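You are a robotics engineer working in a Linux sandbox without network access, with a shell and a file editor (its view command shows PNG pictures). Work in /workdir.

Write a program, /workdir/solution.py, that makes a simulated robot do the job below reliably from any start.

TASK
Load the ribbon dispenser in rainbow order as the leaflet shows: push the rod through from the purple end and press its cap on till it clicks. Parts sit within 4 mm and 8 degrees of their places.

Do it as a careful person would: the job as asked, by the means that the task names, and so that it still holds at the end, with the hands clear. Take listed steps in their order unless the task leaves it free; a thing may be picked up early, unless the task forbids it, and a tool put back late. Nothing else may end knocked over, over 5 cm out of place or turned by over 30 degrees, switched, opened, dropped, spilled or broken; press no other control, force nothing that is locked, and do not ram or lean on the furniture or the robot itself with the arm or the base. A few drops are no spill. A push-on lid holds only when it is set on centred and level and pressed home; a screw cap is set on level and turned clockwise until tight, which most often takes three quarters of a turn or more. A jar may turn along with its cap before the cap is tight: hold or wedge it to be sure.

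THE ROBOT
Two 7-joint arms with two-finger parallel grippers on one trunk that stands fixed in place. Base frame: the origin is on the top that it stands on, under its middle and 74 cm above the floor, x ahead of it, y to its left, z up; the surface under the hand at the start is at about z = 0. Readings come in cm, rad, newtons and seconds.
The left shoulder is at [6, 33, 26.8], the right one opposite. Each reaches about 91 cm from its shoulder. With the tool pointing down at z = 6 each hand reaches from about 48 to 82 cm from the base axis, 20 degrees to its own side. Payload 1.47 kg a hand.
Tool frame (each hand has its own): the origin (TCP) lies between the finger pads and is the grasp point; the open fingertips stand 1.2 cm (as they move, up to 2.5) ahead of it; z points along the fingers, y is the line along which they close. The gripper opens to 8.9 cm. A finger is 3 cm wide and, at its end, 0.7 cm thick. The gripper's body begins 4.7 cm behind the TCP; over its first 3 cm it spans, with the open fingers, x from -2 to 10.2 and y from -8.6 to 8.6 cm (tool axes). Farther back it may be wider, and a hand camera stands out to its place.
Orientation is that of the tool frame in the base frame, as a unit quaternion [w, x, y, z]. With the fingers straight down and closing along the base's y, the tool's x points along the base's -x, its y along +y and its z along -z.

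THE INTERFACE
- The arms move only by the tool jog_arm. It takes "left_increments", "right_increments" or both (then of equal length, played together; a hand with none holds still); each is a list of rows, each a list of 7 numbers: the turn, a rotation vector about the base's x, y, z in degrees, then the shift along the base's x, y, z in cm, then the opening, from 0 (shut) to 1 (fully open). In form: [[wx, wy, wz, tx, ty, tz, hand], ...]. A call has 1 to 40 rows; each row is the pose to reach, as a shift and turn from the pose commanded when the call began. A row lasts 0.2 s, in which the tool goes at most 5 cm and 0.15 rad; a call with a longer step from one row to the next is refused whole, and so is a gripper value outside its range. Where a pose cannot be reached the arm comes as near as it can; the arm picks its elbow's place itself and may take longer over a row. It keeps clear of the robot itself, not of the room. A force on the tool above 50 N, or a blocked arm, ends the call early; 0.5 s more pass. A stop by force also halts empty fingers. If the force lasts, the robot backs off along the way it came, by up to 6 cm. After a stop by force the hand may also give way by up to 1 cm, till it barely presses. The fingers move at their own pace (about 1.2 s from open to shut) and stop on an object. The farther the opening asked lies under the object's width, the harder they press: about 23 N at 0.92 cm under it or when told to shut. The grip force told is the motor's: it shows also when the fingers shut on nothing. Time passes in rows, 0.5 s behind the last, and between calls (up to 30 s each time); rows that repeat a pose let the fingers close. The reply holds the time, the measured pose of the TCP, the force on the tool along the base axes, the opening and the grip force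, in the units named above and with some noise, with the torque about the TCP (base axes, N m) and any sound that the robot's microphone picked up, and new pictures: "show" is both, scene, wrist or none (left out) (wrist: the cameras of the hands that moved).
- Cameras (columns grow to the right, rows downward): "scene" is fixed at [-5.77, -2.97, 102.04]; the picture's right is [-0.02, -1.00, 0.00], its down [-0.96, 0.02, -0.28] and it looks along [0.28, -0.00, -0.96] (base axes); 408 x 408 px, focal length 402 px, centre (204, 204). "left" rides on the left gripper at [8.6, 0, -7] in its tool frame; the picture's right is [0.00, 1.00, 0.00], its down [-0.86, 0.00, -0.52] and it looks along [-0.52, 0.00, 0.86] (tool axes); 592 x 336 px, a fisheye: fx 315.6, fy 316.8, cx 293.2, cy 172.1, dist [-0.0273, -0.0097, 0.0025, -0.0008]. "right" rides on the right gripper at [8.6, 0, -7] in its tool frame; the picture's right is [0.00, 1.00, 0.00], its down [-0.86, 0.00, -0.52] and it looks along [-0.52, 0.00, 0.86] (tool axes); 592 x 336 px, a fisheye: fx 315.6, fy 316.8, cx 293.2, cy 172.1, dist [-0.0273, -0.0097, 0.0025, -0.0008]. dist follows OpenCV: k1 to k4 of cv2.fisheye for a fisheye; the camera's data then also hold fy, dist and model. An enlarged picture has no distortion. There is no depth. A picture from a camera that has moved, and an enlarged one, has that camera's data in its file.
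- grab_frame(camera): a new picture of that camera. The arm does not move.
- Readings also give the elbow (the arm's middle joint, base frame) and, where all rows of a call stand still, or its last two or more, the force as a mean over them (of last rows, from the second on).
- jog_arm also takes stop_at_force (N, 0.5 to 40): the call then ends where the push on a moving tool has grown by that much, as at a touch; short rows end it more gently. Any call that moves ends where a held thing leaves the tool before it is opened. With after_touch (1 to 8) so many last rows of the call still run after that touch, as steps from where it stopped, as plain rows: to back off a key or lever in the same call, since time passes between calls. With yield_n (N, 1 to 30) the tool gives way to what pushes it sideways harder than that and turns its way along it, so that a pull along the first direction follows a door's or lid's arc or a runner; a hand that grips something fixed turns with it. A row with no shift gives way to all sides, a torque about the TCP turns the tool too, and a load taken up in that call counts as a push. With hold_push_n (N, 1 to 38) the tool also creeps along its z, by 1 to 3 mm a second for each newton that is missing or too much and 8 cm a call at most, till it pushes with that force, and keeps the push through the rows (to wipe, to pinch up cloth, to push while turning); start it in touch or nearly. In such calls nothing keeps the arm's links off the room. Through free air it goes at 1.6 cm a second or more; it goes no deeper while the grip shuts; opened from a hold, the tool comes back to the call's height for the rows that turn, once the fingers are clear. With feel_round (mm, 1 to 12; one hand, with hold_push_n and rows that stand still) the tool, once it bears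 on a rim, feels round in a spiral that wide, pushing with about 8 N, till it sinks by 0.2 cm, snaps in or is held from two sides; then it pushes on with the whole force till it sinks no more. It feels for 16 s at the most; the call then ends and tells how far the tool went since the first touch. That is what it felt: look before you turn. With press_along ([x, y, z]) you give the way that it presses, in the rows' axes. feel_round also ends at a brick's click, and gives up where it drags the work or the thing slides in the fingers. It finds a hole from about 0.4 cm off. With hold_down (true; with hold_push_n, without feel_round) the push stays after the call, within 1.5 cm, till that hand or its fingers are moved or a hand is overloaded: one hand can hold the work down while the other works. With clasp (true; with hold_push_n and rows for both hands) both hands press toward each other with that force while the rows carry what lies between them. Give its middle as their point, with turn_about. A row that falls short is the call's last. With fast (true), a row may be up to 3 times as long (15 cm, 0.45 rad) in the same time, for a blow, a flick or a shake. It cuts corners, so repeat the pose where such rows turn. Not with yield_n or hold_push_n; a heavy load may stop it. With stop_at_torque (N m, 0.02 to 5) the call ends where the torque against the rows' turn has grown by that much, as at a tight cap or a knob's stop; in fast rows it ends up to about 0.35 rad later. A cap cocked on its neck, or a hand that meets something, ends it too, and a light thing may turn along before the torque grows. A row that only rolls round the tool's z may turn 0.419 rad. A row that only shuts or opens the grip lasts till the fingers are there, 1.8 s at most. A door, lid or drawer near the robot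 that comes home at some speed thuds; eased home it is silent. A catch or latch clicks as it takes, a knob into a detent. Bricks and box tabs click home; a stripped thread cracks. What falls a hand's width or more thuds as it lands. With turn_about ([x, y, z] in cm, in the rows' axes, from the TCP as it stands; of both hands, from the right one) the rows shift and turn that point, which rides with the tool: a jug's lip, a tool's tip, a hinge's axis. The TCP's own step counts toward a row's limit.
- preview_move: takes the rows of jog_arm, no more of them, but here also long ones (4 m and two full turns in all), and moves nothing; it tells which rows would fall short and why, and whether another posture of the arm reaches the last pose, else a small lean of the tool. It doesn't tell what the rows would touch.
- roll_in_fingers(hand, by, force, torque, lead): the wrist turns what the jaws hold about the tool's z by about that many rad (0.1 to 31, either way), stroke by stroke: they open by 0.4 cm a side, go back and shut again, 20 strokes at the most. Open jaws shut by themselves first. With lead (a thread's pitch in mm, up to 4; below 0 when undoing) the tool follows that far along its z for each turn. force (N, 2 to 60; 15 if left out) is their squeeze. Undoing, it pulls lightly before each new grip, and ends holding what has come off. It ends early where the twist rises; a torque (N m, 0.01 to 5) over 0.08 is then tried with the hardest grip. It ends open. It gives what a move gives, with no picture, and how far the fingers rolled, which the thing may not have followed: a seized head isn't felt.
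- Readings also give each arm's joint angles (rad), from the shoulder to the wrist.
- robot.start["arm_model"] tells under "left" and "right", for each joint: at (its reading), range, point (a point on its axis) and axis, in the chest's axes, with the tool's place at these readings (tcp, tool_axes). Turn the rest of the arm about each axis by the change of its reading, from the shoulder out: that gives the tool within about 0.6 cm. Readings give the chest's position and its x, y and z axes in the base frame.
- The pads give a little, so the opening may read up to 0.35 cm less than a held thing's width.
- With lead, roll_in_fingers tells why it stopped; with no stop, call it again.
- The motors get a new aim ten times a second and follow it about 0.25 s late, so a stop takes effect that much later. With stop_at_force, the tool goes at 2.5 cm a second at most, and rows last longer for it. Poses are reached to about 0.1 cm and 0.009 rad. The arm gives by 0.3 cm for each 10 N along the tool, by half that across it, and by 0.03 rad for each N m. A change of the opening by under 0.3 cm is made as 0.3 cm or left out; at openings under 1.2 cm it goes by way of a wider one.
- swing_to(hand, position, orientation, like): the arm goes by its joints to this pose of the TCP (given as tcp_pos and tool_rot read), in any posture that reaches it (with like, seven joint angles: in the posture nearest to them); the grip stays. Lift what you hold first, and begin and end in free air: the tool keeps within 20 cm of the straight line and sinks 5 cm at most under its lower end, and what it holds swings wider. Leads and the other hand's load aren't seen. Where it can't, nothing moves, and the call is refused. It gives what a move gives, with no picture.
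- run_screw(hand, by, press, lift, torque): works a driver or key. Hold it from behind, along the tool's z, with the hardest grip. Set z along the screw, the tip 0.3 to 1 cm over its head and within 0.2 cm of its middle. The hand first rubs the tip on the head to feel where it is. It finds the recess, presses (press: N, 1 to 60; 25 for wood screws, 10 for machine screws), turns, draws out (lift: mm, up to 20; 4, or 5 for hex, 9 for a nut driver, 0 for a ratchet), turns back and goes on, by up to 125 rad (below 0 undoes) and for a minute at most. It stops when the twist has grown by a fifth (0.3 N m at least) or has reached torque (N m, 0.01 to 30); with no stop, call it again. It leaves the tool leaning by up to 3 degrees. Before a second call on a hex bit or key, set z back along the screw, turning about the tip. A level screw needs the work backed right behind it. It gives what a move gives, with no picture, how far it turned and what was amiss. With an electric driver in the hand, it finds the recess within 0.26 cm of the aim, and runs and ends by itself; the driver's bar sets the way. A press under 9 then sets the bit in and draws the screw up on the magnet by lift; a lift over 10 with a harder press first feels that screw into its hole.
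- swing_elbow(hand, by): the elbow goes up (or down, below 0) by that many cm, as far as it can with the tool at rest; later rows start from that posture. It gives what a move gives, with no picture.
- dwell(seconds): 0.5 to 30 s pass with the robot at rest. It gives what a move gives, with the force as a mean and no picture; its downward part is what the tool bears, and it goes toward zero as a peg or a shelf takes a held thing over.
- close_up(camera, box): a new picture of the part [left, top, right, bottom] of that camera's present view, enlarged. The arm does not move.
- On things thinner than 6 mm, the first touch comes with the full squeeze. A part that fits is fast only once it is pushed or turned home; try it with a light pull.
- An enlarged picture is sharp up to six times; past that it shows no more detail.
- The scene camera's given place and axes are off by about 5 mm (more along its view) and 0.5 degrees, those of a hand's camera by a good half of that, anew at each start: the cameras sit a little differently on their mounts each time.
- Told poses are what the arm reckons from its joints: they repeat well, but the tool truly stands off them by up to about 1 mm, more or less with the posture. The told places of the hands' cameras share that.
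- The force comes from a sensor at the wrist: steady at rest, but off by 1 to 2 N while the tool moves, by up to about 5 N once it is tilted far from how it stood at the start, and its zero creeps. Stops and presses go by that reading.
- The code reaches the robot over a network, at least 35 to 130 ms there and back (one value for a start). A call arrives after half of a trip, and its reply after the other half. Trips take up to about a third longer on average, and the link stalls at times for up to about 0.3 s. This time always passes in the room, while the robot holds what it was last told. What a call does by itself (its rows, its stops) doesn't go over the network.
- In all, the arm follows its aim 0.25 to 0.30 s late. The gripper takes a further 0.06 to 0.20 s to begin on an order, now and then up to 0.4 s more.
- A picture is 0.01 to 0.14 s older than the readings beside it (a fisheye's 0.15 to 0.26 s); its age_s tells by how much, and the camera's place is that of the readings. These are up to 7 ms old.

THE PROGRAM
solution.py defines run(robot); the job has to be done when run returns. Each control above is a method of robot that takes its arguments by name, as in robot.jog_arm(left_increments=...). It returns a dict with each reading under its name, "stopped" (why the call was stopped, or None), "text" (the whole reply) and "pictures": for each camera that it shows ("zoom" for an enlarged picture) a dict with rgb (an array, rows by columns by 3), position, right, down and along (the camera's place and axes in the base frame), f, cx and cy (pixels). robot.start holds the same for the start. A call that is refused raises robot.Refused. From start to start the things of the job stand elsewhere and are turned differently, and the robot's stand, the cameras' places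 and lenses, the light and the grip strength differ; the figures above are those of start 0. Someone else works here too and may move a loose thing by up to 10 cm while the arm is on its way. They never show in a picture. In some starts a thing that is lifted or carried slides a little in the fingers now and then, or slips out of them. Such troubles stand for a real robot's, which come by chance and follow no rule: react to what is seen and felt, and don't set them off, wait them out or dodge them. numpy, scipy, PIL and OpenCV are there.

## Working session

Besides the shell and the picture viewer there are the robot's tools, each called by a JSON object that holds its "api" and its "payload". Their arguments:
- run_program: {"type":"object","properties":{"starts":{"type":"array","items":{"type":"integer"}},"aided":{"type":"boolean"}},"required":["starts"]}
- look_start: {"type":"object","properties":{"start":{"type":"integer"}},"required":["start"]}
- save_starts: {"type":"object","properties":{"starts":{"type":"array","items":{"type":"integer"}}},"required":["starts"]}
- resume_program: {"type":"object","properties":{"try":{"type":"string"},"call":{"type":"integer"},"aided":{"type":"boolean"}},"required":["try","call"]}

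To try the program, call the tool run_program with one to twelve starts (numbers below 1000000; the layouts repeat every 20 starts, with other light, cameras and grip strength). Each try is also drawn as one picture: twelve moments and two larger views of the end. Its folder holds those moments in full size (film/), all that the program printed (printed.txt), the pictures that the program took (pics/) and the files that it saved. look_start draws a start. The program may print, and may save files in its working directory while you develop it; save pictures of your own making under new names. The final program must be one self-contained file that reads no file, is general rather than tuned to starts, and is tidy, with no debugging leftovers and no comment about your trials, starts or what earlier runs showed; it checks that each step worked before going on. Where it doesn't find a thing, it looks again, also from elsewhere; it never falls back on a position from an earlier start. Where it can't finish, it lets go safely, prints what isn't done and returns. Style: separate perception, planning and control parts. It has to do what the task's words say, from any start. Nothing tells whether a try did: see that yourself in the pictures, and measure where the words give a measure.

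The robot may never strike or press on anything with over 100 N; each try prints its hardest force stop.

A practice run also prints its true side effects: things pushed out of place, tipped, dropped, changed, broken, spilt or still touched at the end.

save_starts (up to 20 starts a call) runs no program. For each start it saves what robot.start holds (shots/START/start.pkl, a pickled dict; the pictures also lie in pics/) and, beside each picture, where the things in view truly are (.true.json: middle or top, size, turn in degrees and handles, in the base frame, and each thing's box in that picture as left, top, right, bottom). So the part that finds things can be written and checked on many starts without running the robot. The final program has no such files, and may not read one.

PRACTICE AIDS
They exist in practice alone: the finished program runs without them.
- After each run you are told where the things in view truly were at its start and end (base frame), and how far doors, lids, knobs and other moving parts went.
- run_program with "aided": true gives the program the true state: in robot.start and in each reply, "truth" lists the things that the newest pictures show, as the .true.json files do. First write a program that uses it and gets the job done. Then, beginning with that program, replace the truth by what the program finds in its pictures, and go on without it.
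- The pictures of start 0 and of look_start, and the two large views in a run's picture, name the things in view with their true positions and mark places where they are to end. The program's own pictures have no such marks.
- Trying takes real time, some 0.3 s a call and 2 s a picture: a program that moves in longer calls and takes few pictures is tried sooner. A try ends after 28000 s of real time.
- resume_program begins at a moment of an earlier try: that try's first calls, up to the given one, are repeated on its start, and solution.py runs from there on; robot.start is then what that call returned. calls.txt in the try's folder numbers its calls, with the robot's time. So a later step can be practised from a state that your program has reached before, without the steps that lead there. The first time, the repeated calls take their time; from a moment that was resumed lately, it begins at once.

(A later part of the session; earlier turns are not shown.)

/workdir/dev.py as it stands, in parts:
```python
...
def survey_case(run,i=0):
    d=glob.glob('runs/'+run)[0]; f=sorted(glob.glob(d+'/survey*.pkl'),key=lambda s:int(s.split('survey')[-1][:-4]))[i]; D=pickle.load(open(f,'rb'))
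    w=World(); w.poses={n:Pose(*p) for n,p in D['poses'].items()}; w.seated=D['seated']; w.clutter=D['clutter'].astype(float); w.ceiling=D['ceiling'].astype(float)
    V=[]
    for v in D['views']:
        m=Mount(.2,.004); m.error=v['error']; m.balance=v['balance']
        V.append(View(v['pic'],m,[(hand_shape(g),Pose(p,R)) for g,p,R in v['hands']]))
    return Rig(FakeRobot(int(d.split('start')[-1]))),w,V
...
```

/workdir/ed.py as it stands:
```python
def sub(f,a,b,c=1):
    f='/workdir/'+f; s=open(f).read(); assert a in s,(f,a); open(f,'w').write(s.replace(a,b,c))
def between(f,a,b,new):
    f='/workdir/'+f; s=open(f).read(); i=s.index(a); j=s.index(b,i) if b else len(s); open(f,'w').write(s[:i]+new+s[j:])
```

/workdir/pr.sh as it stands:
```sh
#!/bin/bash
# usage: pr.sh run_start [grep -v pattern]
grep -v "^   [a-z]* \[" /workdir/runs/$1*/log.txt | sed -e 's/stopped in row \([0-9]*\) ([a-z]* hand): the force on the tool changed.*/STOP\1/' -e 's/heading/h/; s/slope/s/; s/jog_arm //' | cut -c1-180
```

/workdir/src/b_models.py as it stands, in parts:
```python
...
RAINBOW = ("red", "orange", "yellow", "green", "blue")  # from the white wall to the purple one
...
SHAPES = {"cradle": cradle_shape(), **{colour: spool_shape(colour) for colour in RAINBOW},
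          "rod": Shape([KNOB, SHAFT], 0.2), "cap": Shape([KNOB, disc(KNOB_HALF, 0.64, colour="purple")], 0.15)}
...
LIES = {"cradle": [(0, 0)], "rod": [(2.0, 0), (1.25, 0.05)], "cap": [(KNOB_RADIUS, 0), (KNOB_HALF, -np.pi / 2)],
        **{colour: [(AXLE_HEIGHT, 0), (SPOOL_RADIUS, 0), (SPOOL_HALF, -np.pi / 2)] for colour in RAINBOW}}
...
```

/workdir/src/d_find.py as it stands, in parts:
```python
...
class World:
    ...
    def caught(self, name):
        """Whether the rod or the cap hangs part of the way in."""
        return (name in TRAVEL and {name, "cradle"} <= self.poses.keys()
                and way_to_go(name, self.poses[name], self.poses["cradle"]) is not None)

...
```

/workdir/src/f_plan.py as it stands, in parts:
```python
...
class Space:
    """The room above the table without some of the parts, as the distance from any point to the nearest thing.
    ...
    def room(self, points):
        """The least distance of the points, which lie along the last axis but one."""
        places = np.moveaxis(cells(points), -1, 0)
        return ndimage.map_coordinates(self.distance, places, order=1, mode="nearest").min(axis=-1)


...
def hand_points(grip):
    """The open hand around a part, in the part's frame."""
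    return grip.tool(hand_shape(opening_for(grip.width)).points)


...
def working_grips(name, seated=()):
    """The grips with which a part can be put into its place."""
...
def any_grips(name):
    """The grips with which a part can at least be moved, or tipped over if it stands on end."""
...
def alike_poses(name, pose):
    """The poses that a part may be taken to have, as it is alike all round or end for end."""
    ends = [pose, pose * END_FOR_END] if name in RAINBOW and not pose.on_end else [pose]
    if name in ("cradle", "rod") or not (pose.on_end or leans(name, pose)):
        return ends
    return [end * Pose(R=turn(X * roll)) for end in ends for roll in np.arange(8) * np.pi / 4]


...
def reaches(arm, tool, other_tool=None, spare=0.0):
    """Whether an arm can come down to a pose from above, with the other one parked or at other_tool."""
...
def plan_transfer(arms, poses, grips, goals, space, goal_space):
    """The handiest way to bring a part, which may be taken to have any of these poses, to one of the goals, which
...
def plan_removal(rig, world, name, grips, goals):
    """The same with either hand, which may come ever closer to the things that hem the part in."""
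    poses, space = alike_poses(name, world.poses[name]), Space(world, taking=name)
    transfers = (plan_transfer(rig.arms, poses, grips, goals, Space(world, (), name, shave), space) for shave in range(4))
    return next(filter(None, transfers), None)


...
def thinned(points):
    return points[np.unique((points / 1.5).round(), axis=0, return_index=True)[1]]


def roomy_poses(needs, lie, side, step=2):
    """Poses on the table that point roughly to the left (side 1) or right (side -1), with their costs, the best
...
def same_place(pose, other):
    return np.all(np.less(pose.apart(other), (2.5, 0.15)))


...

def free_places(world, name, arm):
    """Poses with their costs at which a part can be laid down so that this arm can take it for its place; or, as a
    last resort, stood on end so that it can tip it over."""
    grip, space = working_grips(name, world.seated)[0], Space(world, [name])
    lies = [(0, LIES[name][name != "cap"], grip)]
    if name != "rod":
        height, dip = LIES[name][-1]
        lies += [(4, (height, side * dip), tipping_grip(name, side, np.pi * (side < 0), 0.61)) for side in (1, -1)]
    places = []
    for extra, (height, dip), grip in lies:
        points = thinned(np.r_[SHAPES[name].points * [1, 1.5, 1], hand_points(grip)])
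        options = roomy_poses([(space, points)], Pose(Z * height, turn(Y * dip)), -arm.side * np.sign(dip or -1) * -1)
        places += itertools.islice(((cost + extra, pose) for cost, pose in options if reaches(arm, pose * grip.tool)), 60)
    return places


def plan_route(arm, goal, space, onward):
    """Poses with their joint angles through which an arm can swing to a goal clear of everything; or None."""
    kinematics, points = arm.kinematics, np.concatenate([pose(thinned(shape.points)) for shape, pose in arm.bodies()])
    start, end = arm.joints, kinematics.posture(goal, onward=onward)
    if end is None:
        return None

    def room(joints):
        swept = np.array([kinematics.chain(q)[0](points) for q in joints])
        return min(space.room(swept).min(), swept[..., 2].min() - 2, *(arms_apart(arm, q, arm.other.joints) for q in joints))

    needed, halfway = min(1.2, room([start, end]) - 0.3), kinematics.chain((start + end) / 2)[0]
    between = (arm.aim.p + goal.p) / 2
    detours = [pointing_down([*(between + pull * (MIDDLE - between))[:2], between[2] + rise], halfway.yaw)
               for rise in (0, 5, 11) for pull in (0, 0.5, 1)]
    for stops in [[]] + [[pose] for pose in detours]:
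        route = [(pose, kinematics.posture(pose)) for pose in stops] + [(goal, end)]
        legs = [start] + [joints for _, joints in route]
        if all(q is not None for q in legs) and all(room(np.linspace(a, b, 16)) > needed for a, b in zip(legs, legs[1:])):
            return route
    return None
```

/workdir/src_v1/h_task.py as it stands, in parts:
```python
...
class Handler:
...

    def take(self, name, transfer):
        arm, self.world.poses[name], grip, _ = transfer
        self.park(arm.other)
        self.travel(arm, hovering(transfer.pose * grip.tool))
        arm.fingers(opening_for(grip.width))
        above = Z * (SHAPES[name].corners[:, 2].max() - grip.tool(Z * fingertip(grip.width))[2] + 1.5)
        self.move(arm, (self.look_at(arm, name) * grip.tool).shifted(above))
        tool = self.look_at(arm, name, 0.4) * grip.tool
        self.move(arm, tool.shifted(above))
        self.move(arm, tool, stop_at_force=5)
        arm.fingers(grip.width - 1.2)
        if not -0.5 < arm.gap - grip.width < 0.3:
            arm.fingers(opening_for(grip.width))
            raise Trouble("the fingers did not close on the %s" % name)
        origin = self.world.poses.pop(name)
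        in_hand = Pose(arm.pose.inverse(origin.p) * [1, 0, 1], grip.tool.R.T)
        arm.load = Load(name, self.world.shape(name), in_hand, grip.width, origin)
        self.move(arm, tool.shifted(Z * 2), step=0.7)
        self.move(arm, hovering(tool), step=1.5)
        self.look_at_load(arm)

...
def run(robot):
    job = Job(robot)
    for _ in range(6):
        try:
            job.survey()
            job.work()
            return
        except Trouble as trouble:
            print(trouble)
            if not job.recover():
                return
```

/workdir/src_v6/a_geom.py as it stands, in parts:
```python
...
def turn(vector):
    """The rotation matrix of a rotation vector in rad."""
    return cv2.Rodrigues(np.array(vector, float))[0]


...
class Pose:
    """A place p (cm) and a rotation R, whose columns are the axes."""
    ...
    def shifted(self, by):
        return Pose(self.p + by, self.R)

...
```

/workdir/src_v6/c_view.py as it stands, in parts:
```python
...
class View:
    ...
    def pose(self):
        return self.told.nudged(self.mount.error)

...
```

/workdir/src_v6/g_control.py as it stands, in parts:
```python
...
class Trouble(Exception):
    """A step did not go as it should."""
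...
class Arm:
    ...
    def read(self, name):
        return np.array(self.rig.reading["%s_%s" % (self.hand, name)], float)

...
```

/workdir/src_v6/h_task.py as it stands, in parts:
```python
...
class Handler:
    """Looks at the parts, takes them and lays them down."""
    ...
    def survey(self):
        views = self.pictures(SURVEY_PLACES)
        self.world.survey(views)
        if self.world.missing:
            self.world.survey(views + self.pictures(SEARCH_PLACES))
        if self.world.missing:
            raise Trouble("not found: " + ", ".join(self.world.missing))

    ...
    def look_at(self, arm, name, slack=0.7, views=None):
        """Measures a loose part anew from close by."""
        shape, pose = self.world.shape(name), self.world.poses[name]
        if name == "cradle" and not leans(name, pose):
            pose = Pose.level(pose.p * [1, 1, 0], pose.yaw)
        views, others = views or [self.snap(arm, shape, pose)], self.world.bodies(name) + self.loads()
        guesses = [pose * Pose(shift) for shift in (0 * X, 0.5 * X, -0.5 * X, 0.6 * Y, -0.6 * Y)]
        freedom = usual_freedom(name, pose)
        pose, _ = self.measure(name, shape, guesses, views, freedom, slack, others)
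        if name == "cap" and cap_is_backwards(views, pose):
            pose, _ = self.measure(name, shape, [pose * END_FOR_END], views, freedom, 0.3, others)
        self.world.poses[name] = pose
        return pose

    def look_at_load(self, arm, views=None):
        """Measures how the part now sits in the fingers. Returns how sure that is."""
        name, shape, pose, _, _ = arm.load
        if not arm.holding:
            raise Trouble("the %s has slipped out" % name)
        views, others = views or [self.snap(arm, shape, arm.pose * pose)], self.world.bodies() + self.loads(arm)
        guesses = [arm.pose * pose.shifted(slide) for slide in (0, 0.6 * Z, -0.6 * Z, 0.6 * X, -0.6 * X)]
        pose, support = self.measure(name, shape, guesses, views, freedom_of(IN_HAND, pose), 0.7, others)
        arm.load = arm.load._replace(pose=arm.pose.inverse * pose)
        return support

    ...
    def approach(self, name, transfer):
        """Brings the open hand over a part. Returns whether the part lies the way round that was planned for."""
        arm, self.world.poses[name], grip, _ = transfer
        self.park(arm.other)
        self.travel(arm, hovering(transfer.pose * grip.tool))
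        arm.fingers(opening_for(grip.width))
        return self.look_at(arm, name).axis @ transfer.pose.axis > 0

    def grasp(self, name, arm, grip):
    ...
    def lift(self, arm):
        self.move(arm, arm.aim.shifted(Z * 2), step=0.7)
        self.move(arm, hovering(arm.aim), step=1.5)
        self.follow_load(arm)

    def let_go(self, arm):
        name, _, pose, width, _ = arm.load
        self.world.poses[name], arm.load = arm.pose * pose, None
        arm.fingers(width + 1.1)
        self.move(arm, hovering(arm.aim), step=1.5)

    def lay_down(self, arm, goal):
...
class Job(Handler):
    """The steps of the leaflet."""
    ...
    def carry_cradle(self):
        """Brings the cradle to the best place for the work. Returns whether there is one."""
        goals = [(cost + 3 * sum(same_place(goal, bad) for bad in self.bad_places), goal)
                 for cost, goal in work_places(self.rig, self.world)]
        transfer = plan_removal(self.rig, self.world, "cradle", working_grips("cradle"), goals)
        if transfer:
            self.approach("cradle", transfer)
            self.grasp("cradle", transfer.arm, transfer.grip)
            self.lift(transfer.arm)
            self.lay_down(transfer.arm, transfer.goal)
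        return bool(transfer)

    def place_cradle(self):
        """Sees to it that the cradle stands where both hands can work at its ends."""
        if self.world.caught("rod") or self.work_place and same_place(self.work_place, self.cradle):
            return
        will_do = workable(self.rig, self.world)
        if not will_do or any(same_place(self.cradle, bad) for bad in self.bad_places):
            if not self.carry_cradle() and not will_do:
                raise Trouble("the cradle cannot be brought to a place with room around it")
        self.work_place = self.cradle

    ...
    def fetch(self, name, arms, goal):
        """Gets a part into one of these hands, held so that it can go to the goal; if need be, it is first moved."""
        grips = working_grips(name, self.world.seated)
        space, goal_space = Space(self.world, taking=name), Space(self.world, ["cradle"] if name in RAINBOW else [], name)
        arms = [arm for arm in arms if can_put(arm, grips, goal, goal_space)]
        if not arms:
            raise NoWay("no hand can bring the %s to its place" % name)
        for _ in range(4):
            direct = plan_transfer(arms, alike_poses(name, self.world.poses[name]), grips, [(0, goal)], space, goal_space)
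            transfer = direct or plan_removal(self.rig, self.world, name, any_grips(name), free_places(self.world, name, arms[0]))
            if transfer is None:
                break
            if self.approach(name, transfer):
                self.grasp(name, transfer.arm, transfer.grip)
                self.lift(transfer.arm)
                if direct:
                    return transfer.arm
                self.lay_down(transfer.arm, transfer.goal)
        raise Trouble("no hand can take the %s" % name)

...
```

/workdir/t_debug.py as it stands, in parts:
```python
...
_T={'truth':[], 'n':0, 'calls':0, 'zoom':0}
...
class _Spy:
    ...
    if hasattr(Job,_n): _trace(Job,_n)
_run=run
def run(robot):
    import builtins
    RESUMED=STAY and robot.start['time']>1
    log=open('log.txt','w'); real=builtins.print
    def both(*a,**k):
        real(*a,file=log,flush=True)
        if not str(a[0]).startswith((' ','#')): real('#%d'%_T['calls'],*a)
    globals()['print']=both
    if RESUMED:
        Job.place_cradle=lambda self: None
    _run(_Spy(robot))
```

```bash
cd /workdir; python3 - <<'E'
from ed import *
f='src/f_plan.py'
between(f,'def free_places','def plan_route','''def free_places(world, name, arm):
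    """Poses with their costs at which a part can be laid down so that this arm can take it for its place; a part
    that cannot be tipped over where it is may also be stood on end there."""
    height, dip = LIES[name][name != "cap"]
    grip = working_grips(name, world.seated)[0]
    points = thinned(np.r_[SHAPES[name].points * [1, 1.5, 1], hand_points(grip)])
    options = roomy_poses([(Space(world, [name]), points)], Pose(Z * height, turn(Y * dip)), -arm.side)
    places = list(itertools.islice((option for option in options if reaches(arm, option[1] * grip.tool)), 60))
    height_on_end, dip = LIES[name][-1]
    return places + [(cost + 4, place * Pose(Z * (height_on_end - height), turn(Y * end * dip)))
                     for cost, place in places if name != "rod" for end in (1, -1)]


''')
f='src/h_task.py'
sub(f,'''        guesses = [pose * Pose(shift) for shift in (0 * X, 0.5 * X, -0.5 * X, 0.6 * Y, -0.6 * Y)]
''','''        guesses = [pose * Pose(shift) for shift in (0 * X, 0.5 * X, -0.5 * X, 0.6 * Y, -0.6 * Y)]
        guesses += [pose * Pose(R=turn(Y * tilt)) for tilt in (0.25, -0.25) if name in RAINBOW]
''')
sub(f,'''        guesses = [arm.pose * pose.shifted(slide) for slide in (0, 0.6 * Z, -0.6 * Z, 0.6 * X, -0.6 * X)]
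''','''        guesses = [arm.pose * pose.shifted(slide) for slide in (0, 0.6 * Z, -0.6 * Z, 0.6 * X, -0.6 * X)]
        guesses += [arm.pose * Pose(pose.p, turn(Y * tilt) @ pose.R) for tilt in (0.2, -0.2) if name in RAINBOW]
''')
sub(f,'''        """Brings the open hand over a part. Returns whether the part lies the way round that was planned for."""''','''        """Brings the open hand over a part. Returns whether the part lies as was planned for."""''')
sub(f,'''        return self.look_at(arm, name).axis @ transfer.pose.axis > 0
''','''        return self.look_at(arm, name).axis @ transfer.pose.axis > 0.99
''')
sub(f,'''    def let_go(self, arm):''','''    def take(self, name, transfer):
        """Picks a part up if it lies as was planned for, and returns whether it does. A grip that fails is a setback."""
        try:
            if self.approach(name, transfer):
                self.grasp(name, transfer.arm, transfer.grip)
                self.lift(transfer.arm)
        except Trouble:
            transfer.arm.setbacks.append(transfer.pose * transfer.grip.tool)
            raise
        return transfer.arm.load is not None

    def let_go(self, arm):''')
sub(f,'''        if transfer:
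            self.approach("cradle", transfer)
            self.grasp("cradle", transfer.arm, transfer.grip)
            self.lift(transfer.arm)
            self.lay_down(transfer.arm, transfer.goal)
        return bool(transfer)''','''        if transfer is None:
            return False
        if not self.take("cradle", transfer):
            return self.carry_cradle()
        self.lay_down(transfer.arm, transfer.goal)
        return True''')
sub(f,'''            if self.approach(name, transfer):
                self.grasp(name, transfer.arm, transfer.grip)
                self.lift(transfer.arm)
                if direct:''','''            if self.take(name, transfer):
                if direct:''')
sub(f,'''        space, goal_space = Space(self.world, taking=name), Space(self.world, ["cradle"] if name in RAINBOW else [], name)
''','''        goal_space = Space(self.world, ["cradle"] if name in RAINBOW else [], name)
''')
sub(f,'''        for _ in range(4):
            direct = plan_transfer(arms, alike_poses(name, self.world.poses[name]), grips, [(0, goal)], space, goal_space)
''','''        for _ in range(6):
            poses = alike_poses(name, self.world.poses[name])
            direct = plan_transfer(arms, poses, grips, [(0, goal)], Space(self.world, taking=name), goal_space)
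''')
sub(f,'''        if self.world.caught("rod") or self.work_place and same_place(self.work_place, self.cradle):''','''        if self.world.caught("rod") or self.work_place and same_place(self.work_place, self.cradle):''')
E
cat > q13.py <<'E'
exec(open('dev.py').read())
_b=best_fit
def best_fit(name,*a):
    t=time.time(); r=_b(name,*a); LOG.append('%s%s %.2f'%(name[:3],'*' if a[5]==8 else '',r[0])+(' (%s %.0fs)'%(r[1],time.time()-t) if a[5]==8 else '')); return r
for a in sys.argv[1:]:
    run,i,name=a.split(':'); rig,w,V=survey_case(run,int(i)); LOG=[]; t=time.time(); w.survey(V)
    print(a,'%.0fs'%(time.time()-t),' '.join(LOG),w.missing,w.poses.get(name),flush=True)
    if name in w.poses:
        t=time.time(); tr=plan_removal(rig,w,name,any_grips(name),free_places(w,name,rig.right))
        if tr:
            T=tr.pose*tr.grip.tool; G=tr.goal*tr.grip.tool
            print('  ',tr.arm.hand,'w',tr.grip.width,'take',T.p,T.R[:,2],'room %.2f'%Space(w,taking=name).room(tr.pose(hand_points(tr.grip))),'goal',tr.goal,G.R[:,2],'%.0fs'%(time.time()-t),flush=True)
        else: print('   no plan %.0fs'%(time.time()-t))
E
export OMP_NUM_THREADS=1; (python3 q13.py 031_start40:1:red 031_start42:1:red 028_start35:1:blue > v/a.txt 2>&1 & python3 q13.py  031_start48:1:blue 031_start47:1:red 031_start47:2:red > v/b.txt 2>&1; wait); cat v/a.txt v/b.txt
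```

```text
031_start40:1:red 27s cra 0.73 red 0.65 ora 0.55 yel 0.46 gre 0.55 blu 0.58 rod 0.51 cap 0.82 [] [41.70 -7.29 2.49] heading 124.0 slope 0.8
   right w 2.1 take [41.532 -7.43   3.645] [ 0.064  0.061 -0.996] room 1.01 goal [28.00 16.00 2.70] heading 90.0 slope 0.0 [ 0.087 -0.    -0.996] 6s
031_start42:1:red 39s cra 0.79 red 0.68 ora 0.37 ora* 0.37 ([45.90 26.20 4.14] heading 87.1 slope 2.7 12s) yel 0.59 gre 0.53 blu 0.54 rod 0.71 cap 0.64 [] [39.57 13.92 3.53] heading 86.6 slope 0.2
   left w 2.1 take [39.131 13.935  7.205] [ 0.174 -0.007 -0.985] room 1.25 goal [32.00 0.00 2.70] heading 90.0 slope 0.0 [ 0.174 -0.    -0.985] 4s
028_start35:1:blue 45s cra 0.70 red 0.60 ora 0.51 yel 0.55 gre 0.54 blu 0.25 blu* 0.62 ([32.66 0.65 2.37] heading -174.1 slope 56.4 19s) rod 0.68 cap 0.71 [] [32.66 0.65 2.37] heading -174.1 slope 56.4
   left w 5.4 take [31.926  0.573  4.207] [-0.196 -0.02  -0.98 ] room -0.25 goal [22.00 -10.00 2.70] heading 105.0 slope 0.0 [ 0.183 -0.683 -0.707] 4s
031_start48:1:blue 31s cra 0.74 red 0.67 ora 0.50 yel 0.56 gre 0.58 blu 0.60 rod 0.66 cap 0.67 [] [39.14 3.12 2.83] heading 89.8 slope 6.5
   left w 2.1 take [38.914  2.721  6.366] [ 0.088  0.112 -0.99 ] room 0.57 goal [24.00 -4.00 2.70] heading 90.0 slope 0.0 [ 0.087 -0.    -0.996] 4s
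031_start47:1:red 45s cra 0.77 red 0.20 red* 0.53 ([39.56 7.79 4.65] heading 142.8 slope 89.7 18s) ora 0.43 yel 0.56 gre 0.51 blu 0.55 rod 0.68 cap 0.76 [] [39.56 7.79 4.65] heading 142.8 slope 89.7
   left w 5.4 take [39.344  7.451  6.59 ] [ 0.366  0.604 -0.707] room 0.42 goal [30.00 -6.00 2.70] heading 135.0 slope 0.0 [ 0.5   -0.5   -0.707] 4s
031_start47:2:red 89s cra 0.77 red 0.20 red* 0.56 ([39.55 7.79 4.67] heading 58.8 slope 89.8 36s) ora 0.46 yel 0.57 gre 0.53 blu 0.57 rod 0.66 cap 0.77 [] [39.55 7.79 4.67] heading 58.8 slope 89.8
   left w 5.4 take [39.579  7.391  6.604] [-0.052  0.704 -0.709] room 0.56 goal [30.00 -6.00 2.70] heading 135.0 slope 0.0 [ 0.5   -0.5   -0.707] 4s
```

```bash
cd /workdir; python3 - <<'E'
from ed import *
f='src/h_task.py'
sub(f,'''        if transfer is None:
            return False
        if not self.take("cradle", transfer):
            return self.carry_cradle()
        self.lay_down(transfer.arm, transfer.goal)
        return True''','''        if transfer:
            if not self.take("cradle", transfer):
                raise Trouble("the cradle lies otherwise than it seemed")
            self.lay_down(transfer.arm, transfer.goal)
        return bool(transfer)''')
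sub('t_debug.py','''    _run(_Spy(robot))''','''    try: _run(_Spy(robot))
    except _Stop as e: real('STOP',e)''')
sub('t_debug.py','''_run=run
''','''class _Stop(BaseException): pass
def _work(self,_w=Job.work):
    try: _w(self)
    except Trouble as e:
        _T.setdefault('tr',[]).append(str(e))
        if len(_T['tr'])>2 and len(set(_T['tr'][-3:]))==1 and 'dropped' not in str(e): print('Trouble',e); raise _Stop('same trouble')
        raise
Job.work=_work
def _sv(self,_w=Handler.survey):
    try: _w(self)
    except Trouble as e:
        _T['nf']=_T.get('nf',0)+1
        if _T['nf']>1: print('Trouble',e); raise _Stop('not found')
        raise
Handler.survey=_sv
_run=run
''')
E
cat > t_one.py <<'E'
def _one(self,name,_l=Job.load_spool):
    _l(self,name); raise _Stop('loaded '+name)
Job.load_spool=_one
E
./mk.sh t_debug.py t_one.py; sed -n 64,70p runs/031_start40/calls.txt | cut -c1-150
```

```text
64 120.9 s close_up
65 123.1 s jog_arm
66 124.7 s jog_arm
67 126.7 s jog_arm
68 131.5 s swing_to
69 132.5 s jog_arm
70 134.5 s jog_arm
```

{"api": "resume_program", "payload": {"try": "031_start42", "call": 47, "aided": true}}

```text
start 42: the program ran to its end; ended at 226 s after 79 calls; force stops 0; side effects: none; picture: runs/032_start42/film.png
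truly, at the start (base frame, cm): dispenser cradle middle [34.2, 16.4, 2.9], turned -94.0 degrees; red ribbon spool middle [45.0, 10.6, 4.2], turned -4.0 degrees; orange ribbon spool middle [45.9, 26.2, 4.2], turned -4.0 degrees; yellow ribbon spool middle [44.6, 5.4, 4.2], turned -4.0 degrees; green ribbon spool middle [45.6, 21.0, 4.2], turned -4.0 degrees; blue ribbon spool middle [45.3, 15.8, 4.2], turned -4.0 degrees; wooden rod middle [16.8, 14.9, 2.0], turned 88.0 degrees; purple end cap middle [35.8, 29.8, 1.2], turned 71.0 degrees; leaflet middle [62.7, 10.6, 13.3], turned -90.0 degrees; spool rest middle [45.3, 15.8, 1.8], turned -94.0 degrees; letter a block middle [43.5, -28.8, 1.4], turned -87.0 degrees
truly, at the end (base frame, cm): dispenser cradle middle [34.2, 16.4, 2.9], turned -94.0 degrees; red ribbon spool middle [34.5, 21.6, 4.2], turned 177.0 degrees; orange ribbon spool middle [45.9, 26.1, 4.2], turned -4.0 degrees; yellow ribbon spool middle [44.6, 5.4, 4.2], turned -4.0 degrees; green ribbon spool middle [45.6, 21.0, 4.2], turned -4.0 degrees; blue ribbon spool middle [45.2, 15.8, 4.2], turned -3.0 degrees; wooden rod middle [16.8, 14.9, 2.0], turned 88.0 degrees; purple end cap middle [35.8, 29.8, 1.2], turned 71.0 degrees; spool rest middle [45.2, 15.8, 1.8], turned -94.0 degrees; rod rest middle [16.8, 14.5, 1.1], turned -92.0 degrees; leaflet middle [62.7, 10.6, 13.3], turned -90.0 degrees; leaflet middle [60.9, -47.0, 13.3], turned -90.0 degrees; letter k block middle [43.5, -39.2, 1.4], turned -90.0 degrees; letter o block middle [43.9, -34.0, 1.4], turned -94.0 degrees; letter a block middle [43.5, -28.8, 1.4], turned -87.0 degrees; stamp mount middle [33.5, -47.0, 2.0], turned -90.0 degrees
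STOP loaded red
```

{"api": "resume_program", "payload": {"try": "031_start47", "call": 69, "aided": true}}

```text
start 47: the program ran to its end; ended at 276 s after 80 calls; force stops 0; side effects: none; picture: runs/033_start47/film.png
truly, at the start (base frame, cm): dispenser cradle middle [38.0, -17.8, 2.9], turned -15.0 degrees; red ribbon spool middle [40.0, 8.0, 4.2], turned -15.0 degrees; orange ribbon spool middle [44.0, 23.1, 4.2], turned -15.0 degrees; yellow ribbon spool middle [38.6, 3.0, 4.2], turned -15.0 degrees; green ribbon spool middle [42.7, 18.1, 4.2], turned -15.0 degrees; blue ribbon spool middle [41.3, 13.0, 4.2], turned -15.0 degrees; wooden rod middle [24.7, 3.1, 2.0], turned 56.0 degrees; purple end cap middle [31.2, 15.5, 1.2], turned 83.0 degrees; leaflet middle [62.4, 2.2, 13.3], turned -89.0 degrees; spool rest middle [41.3, 13.0, 1.8], turned -105.0 degrees; letter a block middle [43.5, -38.8, 1.4], turned -87.0 degrees; rod rest middle [24.5, 2.8, 1.1], turned -124.0 degrees; thumb nut middle [29.0, -38.5, 0.6], turned 0.0 degrees; letter o block middle [43.9, -44.0, 1.4], turned -94.0 degrees; letter k block middle [43.5, -49.2, 1.4], turned -90.0 degrees
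truly, at the end (base frame, cm): dispenser cradle middle [30.0, -21.9, 2.9], turned 90.0 degrees; red ribbon spool middle [30.0, -27.0, 4.2], turned 13.0 degrees; orange ribbon spool middle [44.0, 23.1, 4.2], turned -15.0 degrees; yellow ribbon spool middle [38.6, 3.0, 4.2], turned -15.0 degrees; green ribbon spool middle [42.7, 18.1, 4.2], turned -15.0 degrees; blue ribbon spool middle [41.3, 13.0, 4.2], turned -14.0 degrees; wooden rod middle [24.7, 3.1, 2.0], turned 56.0 degrees; purple end cap middle [31.2, 15.5, 1.2], turned 83.0 degrees; thumb nut middle [29.0, -38.5, 0.6], turned 0.0 degrees; letter a block middle [43.5, -38.8, 1.4], turned -87.0 degrees; letter o block middle [43.9, -44.0, 1.4], turned -94.0 degrees; letter k block middle [43.5, -49.2, 1.4], turned -90.0 degrees; rod rest middle [24.5, 2.8, 1.1], turned -124.0 degrees; stamp mount middle [33.5, -57.0, 2.0], turned -90.0 degrees; metal frame middle [23.7, -57.0, 1.4], turned -90.0 degrees; frame rest middle [23.7, -57.0, 0.6], turned -90.0 degrees
STOP loaded red
```

```bash
cd /workdir; ./pr.sh 032_start42; ./pr.sh 033_start47
```

```text
#32 cpu7 survey 6
  seated () missing []
#32 cpu44 load_spool red
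#32 cpu48 approach red left c0.9 -> [32.00 0.00 2.70] h -90.0 s 0.0
  fit000 #36 red [39.56 13.89 3.64] h -93.8 s 0.1 moved [-0.02 -0.03  0.06] sup [0.8] err [ 0.11 -0.03  0.04] -0.8
  fit001 #38 red [39.60 13.88 3.68] h -93.8 s 0.1 moved [0.01 0.04 0.04] sup [0.78] err [0.12 0.   0.08] -0.8
   #40 t170 left p[39.35 13.96  7.26] f[-0.2  0.2  0. ] gap 3.76  
  fit002 #44 red [39.49 13.91 8.90] h -93.8 s -0.4 moved [ 0.02 -0.08 -0.04] sup [0.82] err [ 0.09 -0.01 -0.  ] 4.2
#44 cpu49 lay_down left 
  fit003 #48 red [32.04 0.04 8.90] h -90.0 s -0.4 moved [-0.02  0.02 -0.01] sup [0.76] err [ 0.06 -0.06  0.  ] 3.0
   #49 t183 left p[31.87  0.05  7.1 ] f[-0.3  0.2 -0.1] gap 2.08  
   #50 t185 left p[31.87  0.04  6.33] f[-0.4  0.2  0.3] gap 2.08 STOP10
#50 cpu50 let_go left
  fit004 #53 red [32.19 0.00 2.70] h -90.1 s -0.0 moved [-0.    0.19  0.  ] sup [0.9] err [ 0.1  -0.01  0.  ] -0.1
#53 cpu51 approach red left c0.0 -> [34.52 21.57 4.16] h -93.6 s 0.0
  fit005 #57 red [32.15 0.02 2.72] h -90.1 s 0.2 moved [-0.02 -0.04  0.01] sup [0.93] err [ 0.08 -0.05  0.02] -0.1
  fit006 #59 red [32.14 0.06 2.70] h -90.1 s 0.2 moved [-0.03 -0.01 -0.02] sup [0.91] err [ 0.04 -0.06 -0.  ] -0.1
   #61 t201 left p[32.11 -0.76  3.88] f[-0.3  0.4  0.1] gap 6.96  
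  fit007 #65 red [32.03 0.03 11.33] h -90.2 s 0.2 moved [ 0.06 -0.06 -0.01] sup [0.83] err [ 0.07 -0.07  0.03] -0.2
  fit008 #68 cradle [34.08 16.49 -0.04] h -93.7 s 0.1 moved [-0.1  -0.13 -0.04] sup [0.55] err [-0.08 -0.13 -0.04] 0.3
  fit009 #68 cradle [34.08 16.49 -0.03] h -93.7 s 0.1 moved [-0.02  0.03 -0.03] sup [0.55] err [-0.08 -0.13 -0.03] 0.3
  fit010 #68 cradle [34.02 15.63 -0.02] h -93.7 s 0.0 moved [ 0.26 -0.12 -0.02] sup [0.] err [ 0.78 -0.13 -0.02] 0.3
  fit011 #68 cradle [34.08 16.49 -0.04] h -93.7 s 0.1 moved [ 0.4  -0.13 -0.04] sup [0.55] err [-0.08 -0.13 -0.04] 0.3
  fit012 #68 cradle [34.39 16.47 -0.04] h -93.8 s 0.1 moved [-0.1  -0.41 -0.04] sup [0.27] err [-0.08  0.18 -0.04] 0.2
  fit013 #68 cradle [34.08 16.49 -0.04] h -93.7 s 0.1 moved [-0.1   0.47 -0.04] sup [0.55] err [-0.08 -0.13 -0.04] 0.3
  fit014 #70 red [34.33 21.38 10.49] h -93.5 s 0.7 moved [-0.02 -0.01  0.11] sup [0.82] err [ 0.02 -0.07 -0.01] -1.5
  fit015 #71 cradle [34.12 16.42 0.00] h -93.7 s 0.1 moved [0.07 0.05 0.  ] sup [0.79] err [-0.02 -0.08  0.  ] 0.3
   #73 t217 left p[34.42 20.42  8.05] f[-0.5  0.5  0.1] gap 5.32  
   #75 t222 left p[34.49 20.7   5.29] f[-0.7  0.4  2.8] gap 5.32  
#75 cpu54 let_go left
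  fit016 #78 cradle [34.13 16.42 0.00] h -93.7 s 0.1 moved [-0.    0.01  0.  ] sup [0.77] err [-0.02 -0.07  0.  ] 0.3
  fit017 #79 red [34.46 21.54 4.23] h -93.5 s 0.2 moved [ 0.07 -0.    0.04] sup [0.88] err [ 0.06 -0.04  0.03] -0.5
#32 cpu8 survey 6
  seated () missing []
#32 cpu52 load_spool red
#32 cpu56 approach red left c0.0 -> [30.00 -6.00 2.70] h -90.0 s 0.0
  fit000 #36 red [39.62 7.72 4.65] h -33.3 s 89.8 moved [ 0.05 -0.05  0.04] sup [0.8] err [-0.05 -0.03  0.08] -20.3
  fit001 #38 red [39.58 7.77 4.61] h -49.6 s 89.8 moved [-0.04  0.04 -0.05] sup [0.77] err [-0.09  0.01  0.04] -36.6
   #40 t213 left p[39.53  7.32  6.54] f[ 0.1 -0.1  0.2] gap 6.98  
  fit002 #44 red [39.63 7.83 10.57] h -174.0 s 89.8 moved [ 0.03 -0.06 -0.02] sup [0.81] err [-0.03 -0.03 -0.03] 19.0
#44 cpu58 lay_down left 
  fit003 #47 red [30.05 -6.03 11.97] h -90.3 s 0.1 moved [ 0.06  0.05 -0.05] sup [0.83] err [ 0.03 -0.05 -0.03] -0.3
   #48 t228 left p[29.98 -7.81  4.  ] f[ 0.3 -0.4  0.2] gap 5.40  
   #49 t231 left p[30.   -7.89  3.22] f[-0.1  0.   0.4] gap 5.40 STOP11
#49 cpu59 let_go left
  fit004 #52 red [29.73 -6.00 2.70] h -90.3 s 0.2 moved [-0.   -0.27  0.  ] sup [0.89] err [-0.   -0.07  0.  ] -0.3
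#52 cpu60 approach red right c0.0 -> [29.95 -27.17 4.17] h 89.7 s -0.1
  fit005 #58 red [29.77 -6.02 2.75] h 89.8 s -0.0 moved [-0.02 -0.04  0.04] sup [0.93] err [-0.02  0.03  0.05] -0.2
  fit006 #60 red [29.75 -6.04 2.76] h 89.7 s 0.0 moved [-0.02  0.02  0.01] sup [0.89] err [-0.04  0.05  0.06] -0.3
   #62 t252 right p[29.73 -5.26  4.  ] f[ 0.2 -0.1  0.5] gap 6.95  
  fit007 #66 red [29.76 -6.00 11.20] h 89.7 s 0.0 moved [ 0.    0.   -0.08] sup [0.79] err [ 0.    0.04 -0.  ] -4.3
  fit008 #69 cradle [29.99 -21.96 0.00] h 89.8 s 0.1 moved [ 0.03 -0.01  0.  ] sup [0.49] err [-0.06  0.02  0.  ] -0.2
  fit009 #69 cradle [29.99 -21.96 0.00] h 89.8 s 0.1 moved [ 0.03 -0.01  0.  ] sup [0.49] err [-0.06  0.02  0.  ] -0.2
  fit010 #69 cradle [29.99 -21.96 0.00] h 89.8 s 0.1 moved [-0.47 -0.01  0.  ] sup [0.49] err [-0.06  0.02  0.  ] -0.2
  fit011 #69 cradle [29.99 -21.96 0.00] h 89.8 s 0.1 moved [ 0.52 -0.01  0.  ] sup [0.49] err [-0.06  0.02  0.  ] -0.2
  fit012 #69 cradle [29.19 -21.97 -0.03] h 89.9 s 0.0 moved [ 0.    0.19 -0.03] sup [0.25] err [-0.08  0.81 -0.03] -0.1
  fit013 #69 cradle [29.99 -21.96 0.00] h 89.8 s 0.1 moved [0.03 0.59 0.  ] sup [0.49] err [-0.06  0.02  0.  ] -0.2
  fit014 #71 red [29.93 -26.76 10.41] h 89.6 s 0.0 moved [-0.01  0.01  0.03] sup [0.79] err [-0.06  0.07  0.01] -4.4
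  fit015 #72 cradle [29.99 -21.96 0.01] h 89.9 s 0.1 moved [ 0.   -0.    0.01] sup [0.76] err [-0.06  0.01  0.01] -0.1
   #74 t267 right p[ 29.98 -25.95   8.31] f[0.  0.2 0.2] gap 5.33  
   #76 t272 right p[ 29.99 -26.28   5.52] f[-0.2 -0.2  0.5] gap 5.33 STOP16
#76 cpu65 let_go right
  fit016 #79 cradle [30.01 -21.96 0.04] h 89.8 s 0.1 moved [-0.   -0.03  0.04] sup [0.78] err [-0.06 -0.01  0.04] -0.2
  fit017 #80 red [29.99 -27.08 4.20] h 89.6 s -0.1 moved [ 0.09  0.01 -0.04] sup [0.85] err [-0.08  0.01 -0.  ] -13.4
```

{"api": "resume_program", "payload": {"try": "028_start35", "call": 108, "aided": true}}

```text
start 35: the program ran to its end; ended at 379 s after 101 calls; force stops 0; side effects: none; picture: runs/034_start35/film.png
truly, at the start (base frame, cm): dispenser cradle middle [34.8, -18.9, 2.9], turned 91.0 degrees; red ribbon spool middle [37.8, 1.0, 4.2], turned 5.0 degrees; orange ribbon spool middle [36.4, 16.5, 4.2], turned 5.0 degrees; yellow ribbon spool middle [38.2, -4.2, 4.2], turned 5.0 degrees; green ribbon spool middle [36.9, 11.3, 4.2], turned 5.0 degrees; blue ribbon spool middle [37.3, 6.2, 4.2], turned 5.0 degrees; wooden rod middle [23.2, 6.7, 2.0], turned 128.0 degrees; purple end cap middle [32.5, 25.1, 1.2], turned 60.0 degrees; leaflet middle [55.2, 2.0, 13.3], turned -88.0 degrees; spool rest middle [37.3, 6.2, 1.8], turned -85.0 degrees; letter a block middle [38.5, -38.8, 1.4], turned -87.0 degrees; rod rest middle [23.4, 6.5, 1.1], turned -52.0 degrees; letter o block middle [38.9, -44.0, 1.4], turned -94.0 degrees; thumb nut middle [24.0, -38.5, 0.6], turned 0.0 degrees; letter k block middle [38.5, -49.2, 1.4], turned -90.0 degrees; leaflet middle [55.9, -57.0, 13.3], turned -90.0 degrees
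truly, at the end (base frame, cm): dispenser cradle middle [30.9, -23.0, 2.9], turned 127.0 degrees; red ribbon spool middle [34.1, -27.1, 4.2], turned 25.0 degrees; orange ribbon spool middle [36.4, 16.5, 4.2], turned 5.0 degrees; yellow ribbon spool middle [38.3, -4.2, 4.2], turned 5.0 degrees; green ribbon spool middle [36.9, 11.3, 4.2], turned 4.0 degrees; blue ribbon spool middle [27.8, -19.0, 4.2], turned 37.0 degrees; wooden rod middle [23.2, 6.7, 2.0], turned 128.0 degrees; purple end cap middle [32.5, 25.1, 1.2], turned 60.0 degrees; thumb nut middle [24.0, -38.5, 0.6], turned 0.0 degrees; letter a block middle [38.5, -38.8, 1.4], turned -87.0 degrees; letter o block middle [38.9, -44.0, 1.4], turned -94.0 degrees; spool rest middle [37.4, 6.2, 1.8], turned -85.0 degrees; rod rest middle [23.4, 6.5, 1.1], turned -52.0 degrees; letter k block middle [38.5, -49.2, 1.4], turned -90.0 degrees; leaflet middle [57.2, 1.2, 13.3], turned -92.0 degrees; stamp mount middle [28.5, -57.0, 2.0], turned -90.0 degrees
STOP loaded blue
```

{"api": "resume_program", "payload": {"try": "031_start48", "call": 73, "aided": true}}

```text
start 48: the program ran to its end; ended at 364 s after 111 calls; force stops 0; side effects: none; picture: runs/035_start48/film.png
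truly, at the start (base frame, cm): dispenser cradle middle [33.3, 7.2, 2.9], turned -90.0 degrees; red ribbon spool middle [45.0, -5.9, 4.2], turned 2.0 degrees; orange ribbon spool middle [44.4, 9.7, 4.2], turned 2.0 degrees; yellow ribbon spool middle [45.2, -11.1, 4.2], turned 2.0 degrees; green ribbon spool middle [44.6, 4.5, 4.2], turned 2.0 degrees; blue ribbon spool middle [44.8, -0.7, 4.2], turned 2.0 degrees; wooden rod middle [32.6, -13.2, 2.0], turned 86.0 degrees; purple end cap middle [30.2, 24.2, 1.2], turned 101.0 degrees; rod rest middle [32.5, -13.6, 1.1], turned -94.0 degrees; leaflet middle [60.8, 3.4, 13.3], turned -89.0 degrees; spool rest middle [44.8, -0.7, 1.8], turned -88.0 degrees; letter a block middle [43.5, -38.8, 1.4], turned -87.0 degrees; thumb nut middle [29.0, -38.5, 0.6], turned 0.0 degrees
truly, at the end (base frame, cm): dispenser cradle middle [33.3, 7.2, 2.9], turned -90.0 degrees; red ribbon spool middle [33.2, 12.4, 4.2], turned 0.0 degrees; orange ribbon spool middle [44.5, 9.7, 4.2], turned 2.0 degrees; yellow ribbon spool middle [45.3, -11.1, 4.2], turned 2.0 degrees; green ribbon spool middle [44.7, 4.5, 4.2], turned 2.0 degrees; blue ribbon spool middle [33.3, 2.1, 4.2], turned -179.0 degrees; wooden rod middle [32.6, -13.2, 2.0], turned 86.0 degrees; purple end cap middle [30.2, 24.2, 1.2], turned 101.0 degrees; spool rest middle [44.9, -0.7, 1.8], turned -88.0 degrees; rod rest middle [32.5, -13.6, 1.1], turned -94.0 degrees; leaflet middle [60.8, 3.4, 13.3], turned -89.0 degrees; thumb nut middle [29.0, -38.5, 0.6], turned 0.0 degrees; letter a block middle [43.5, -38.8, 1.4], turned -87.0 degrees
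#36 Trouble: the blue is not as expected.
STOP loaded blue
```

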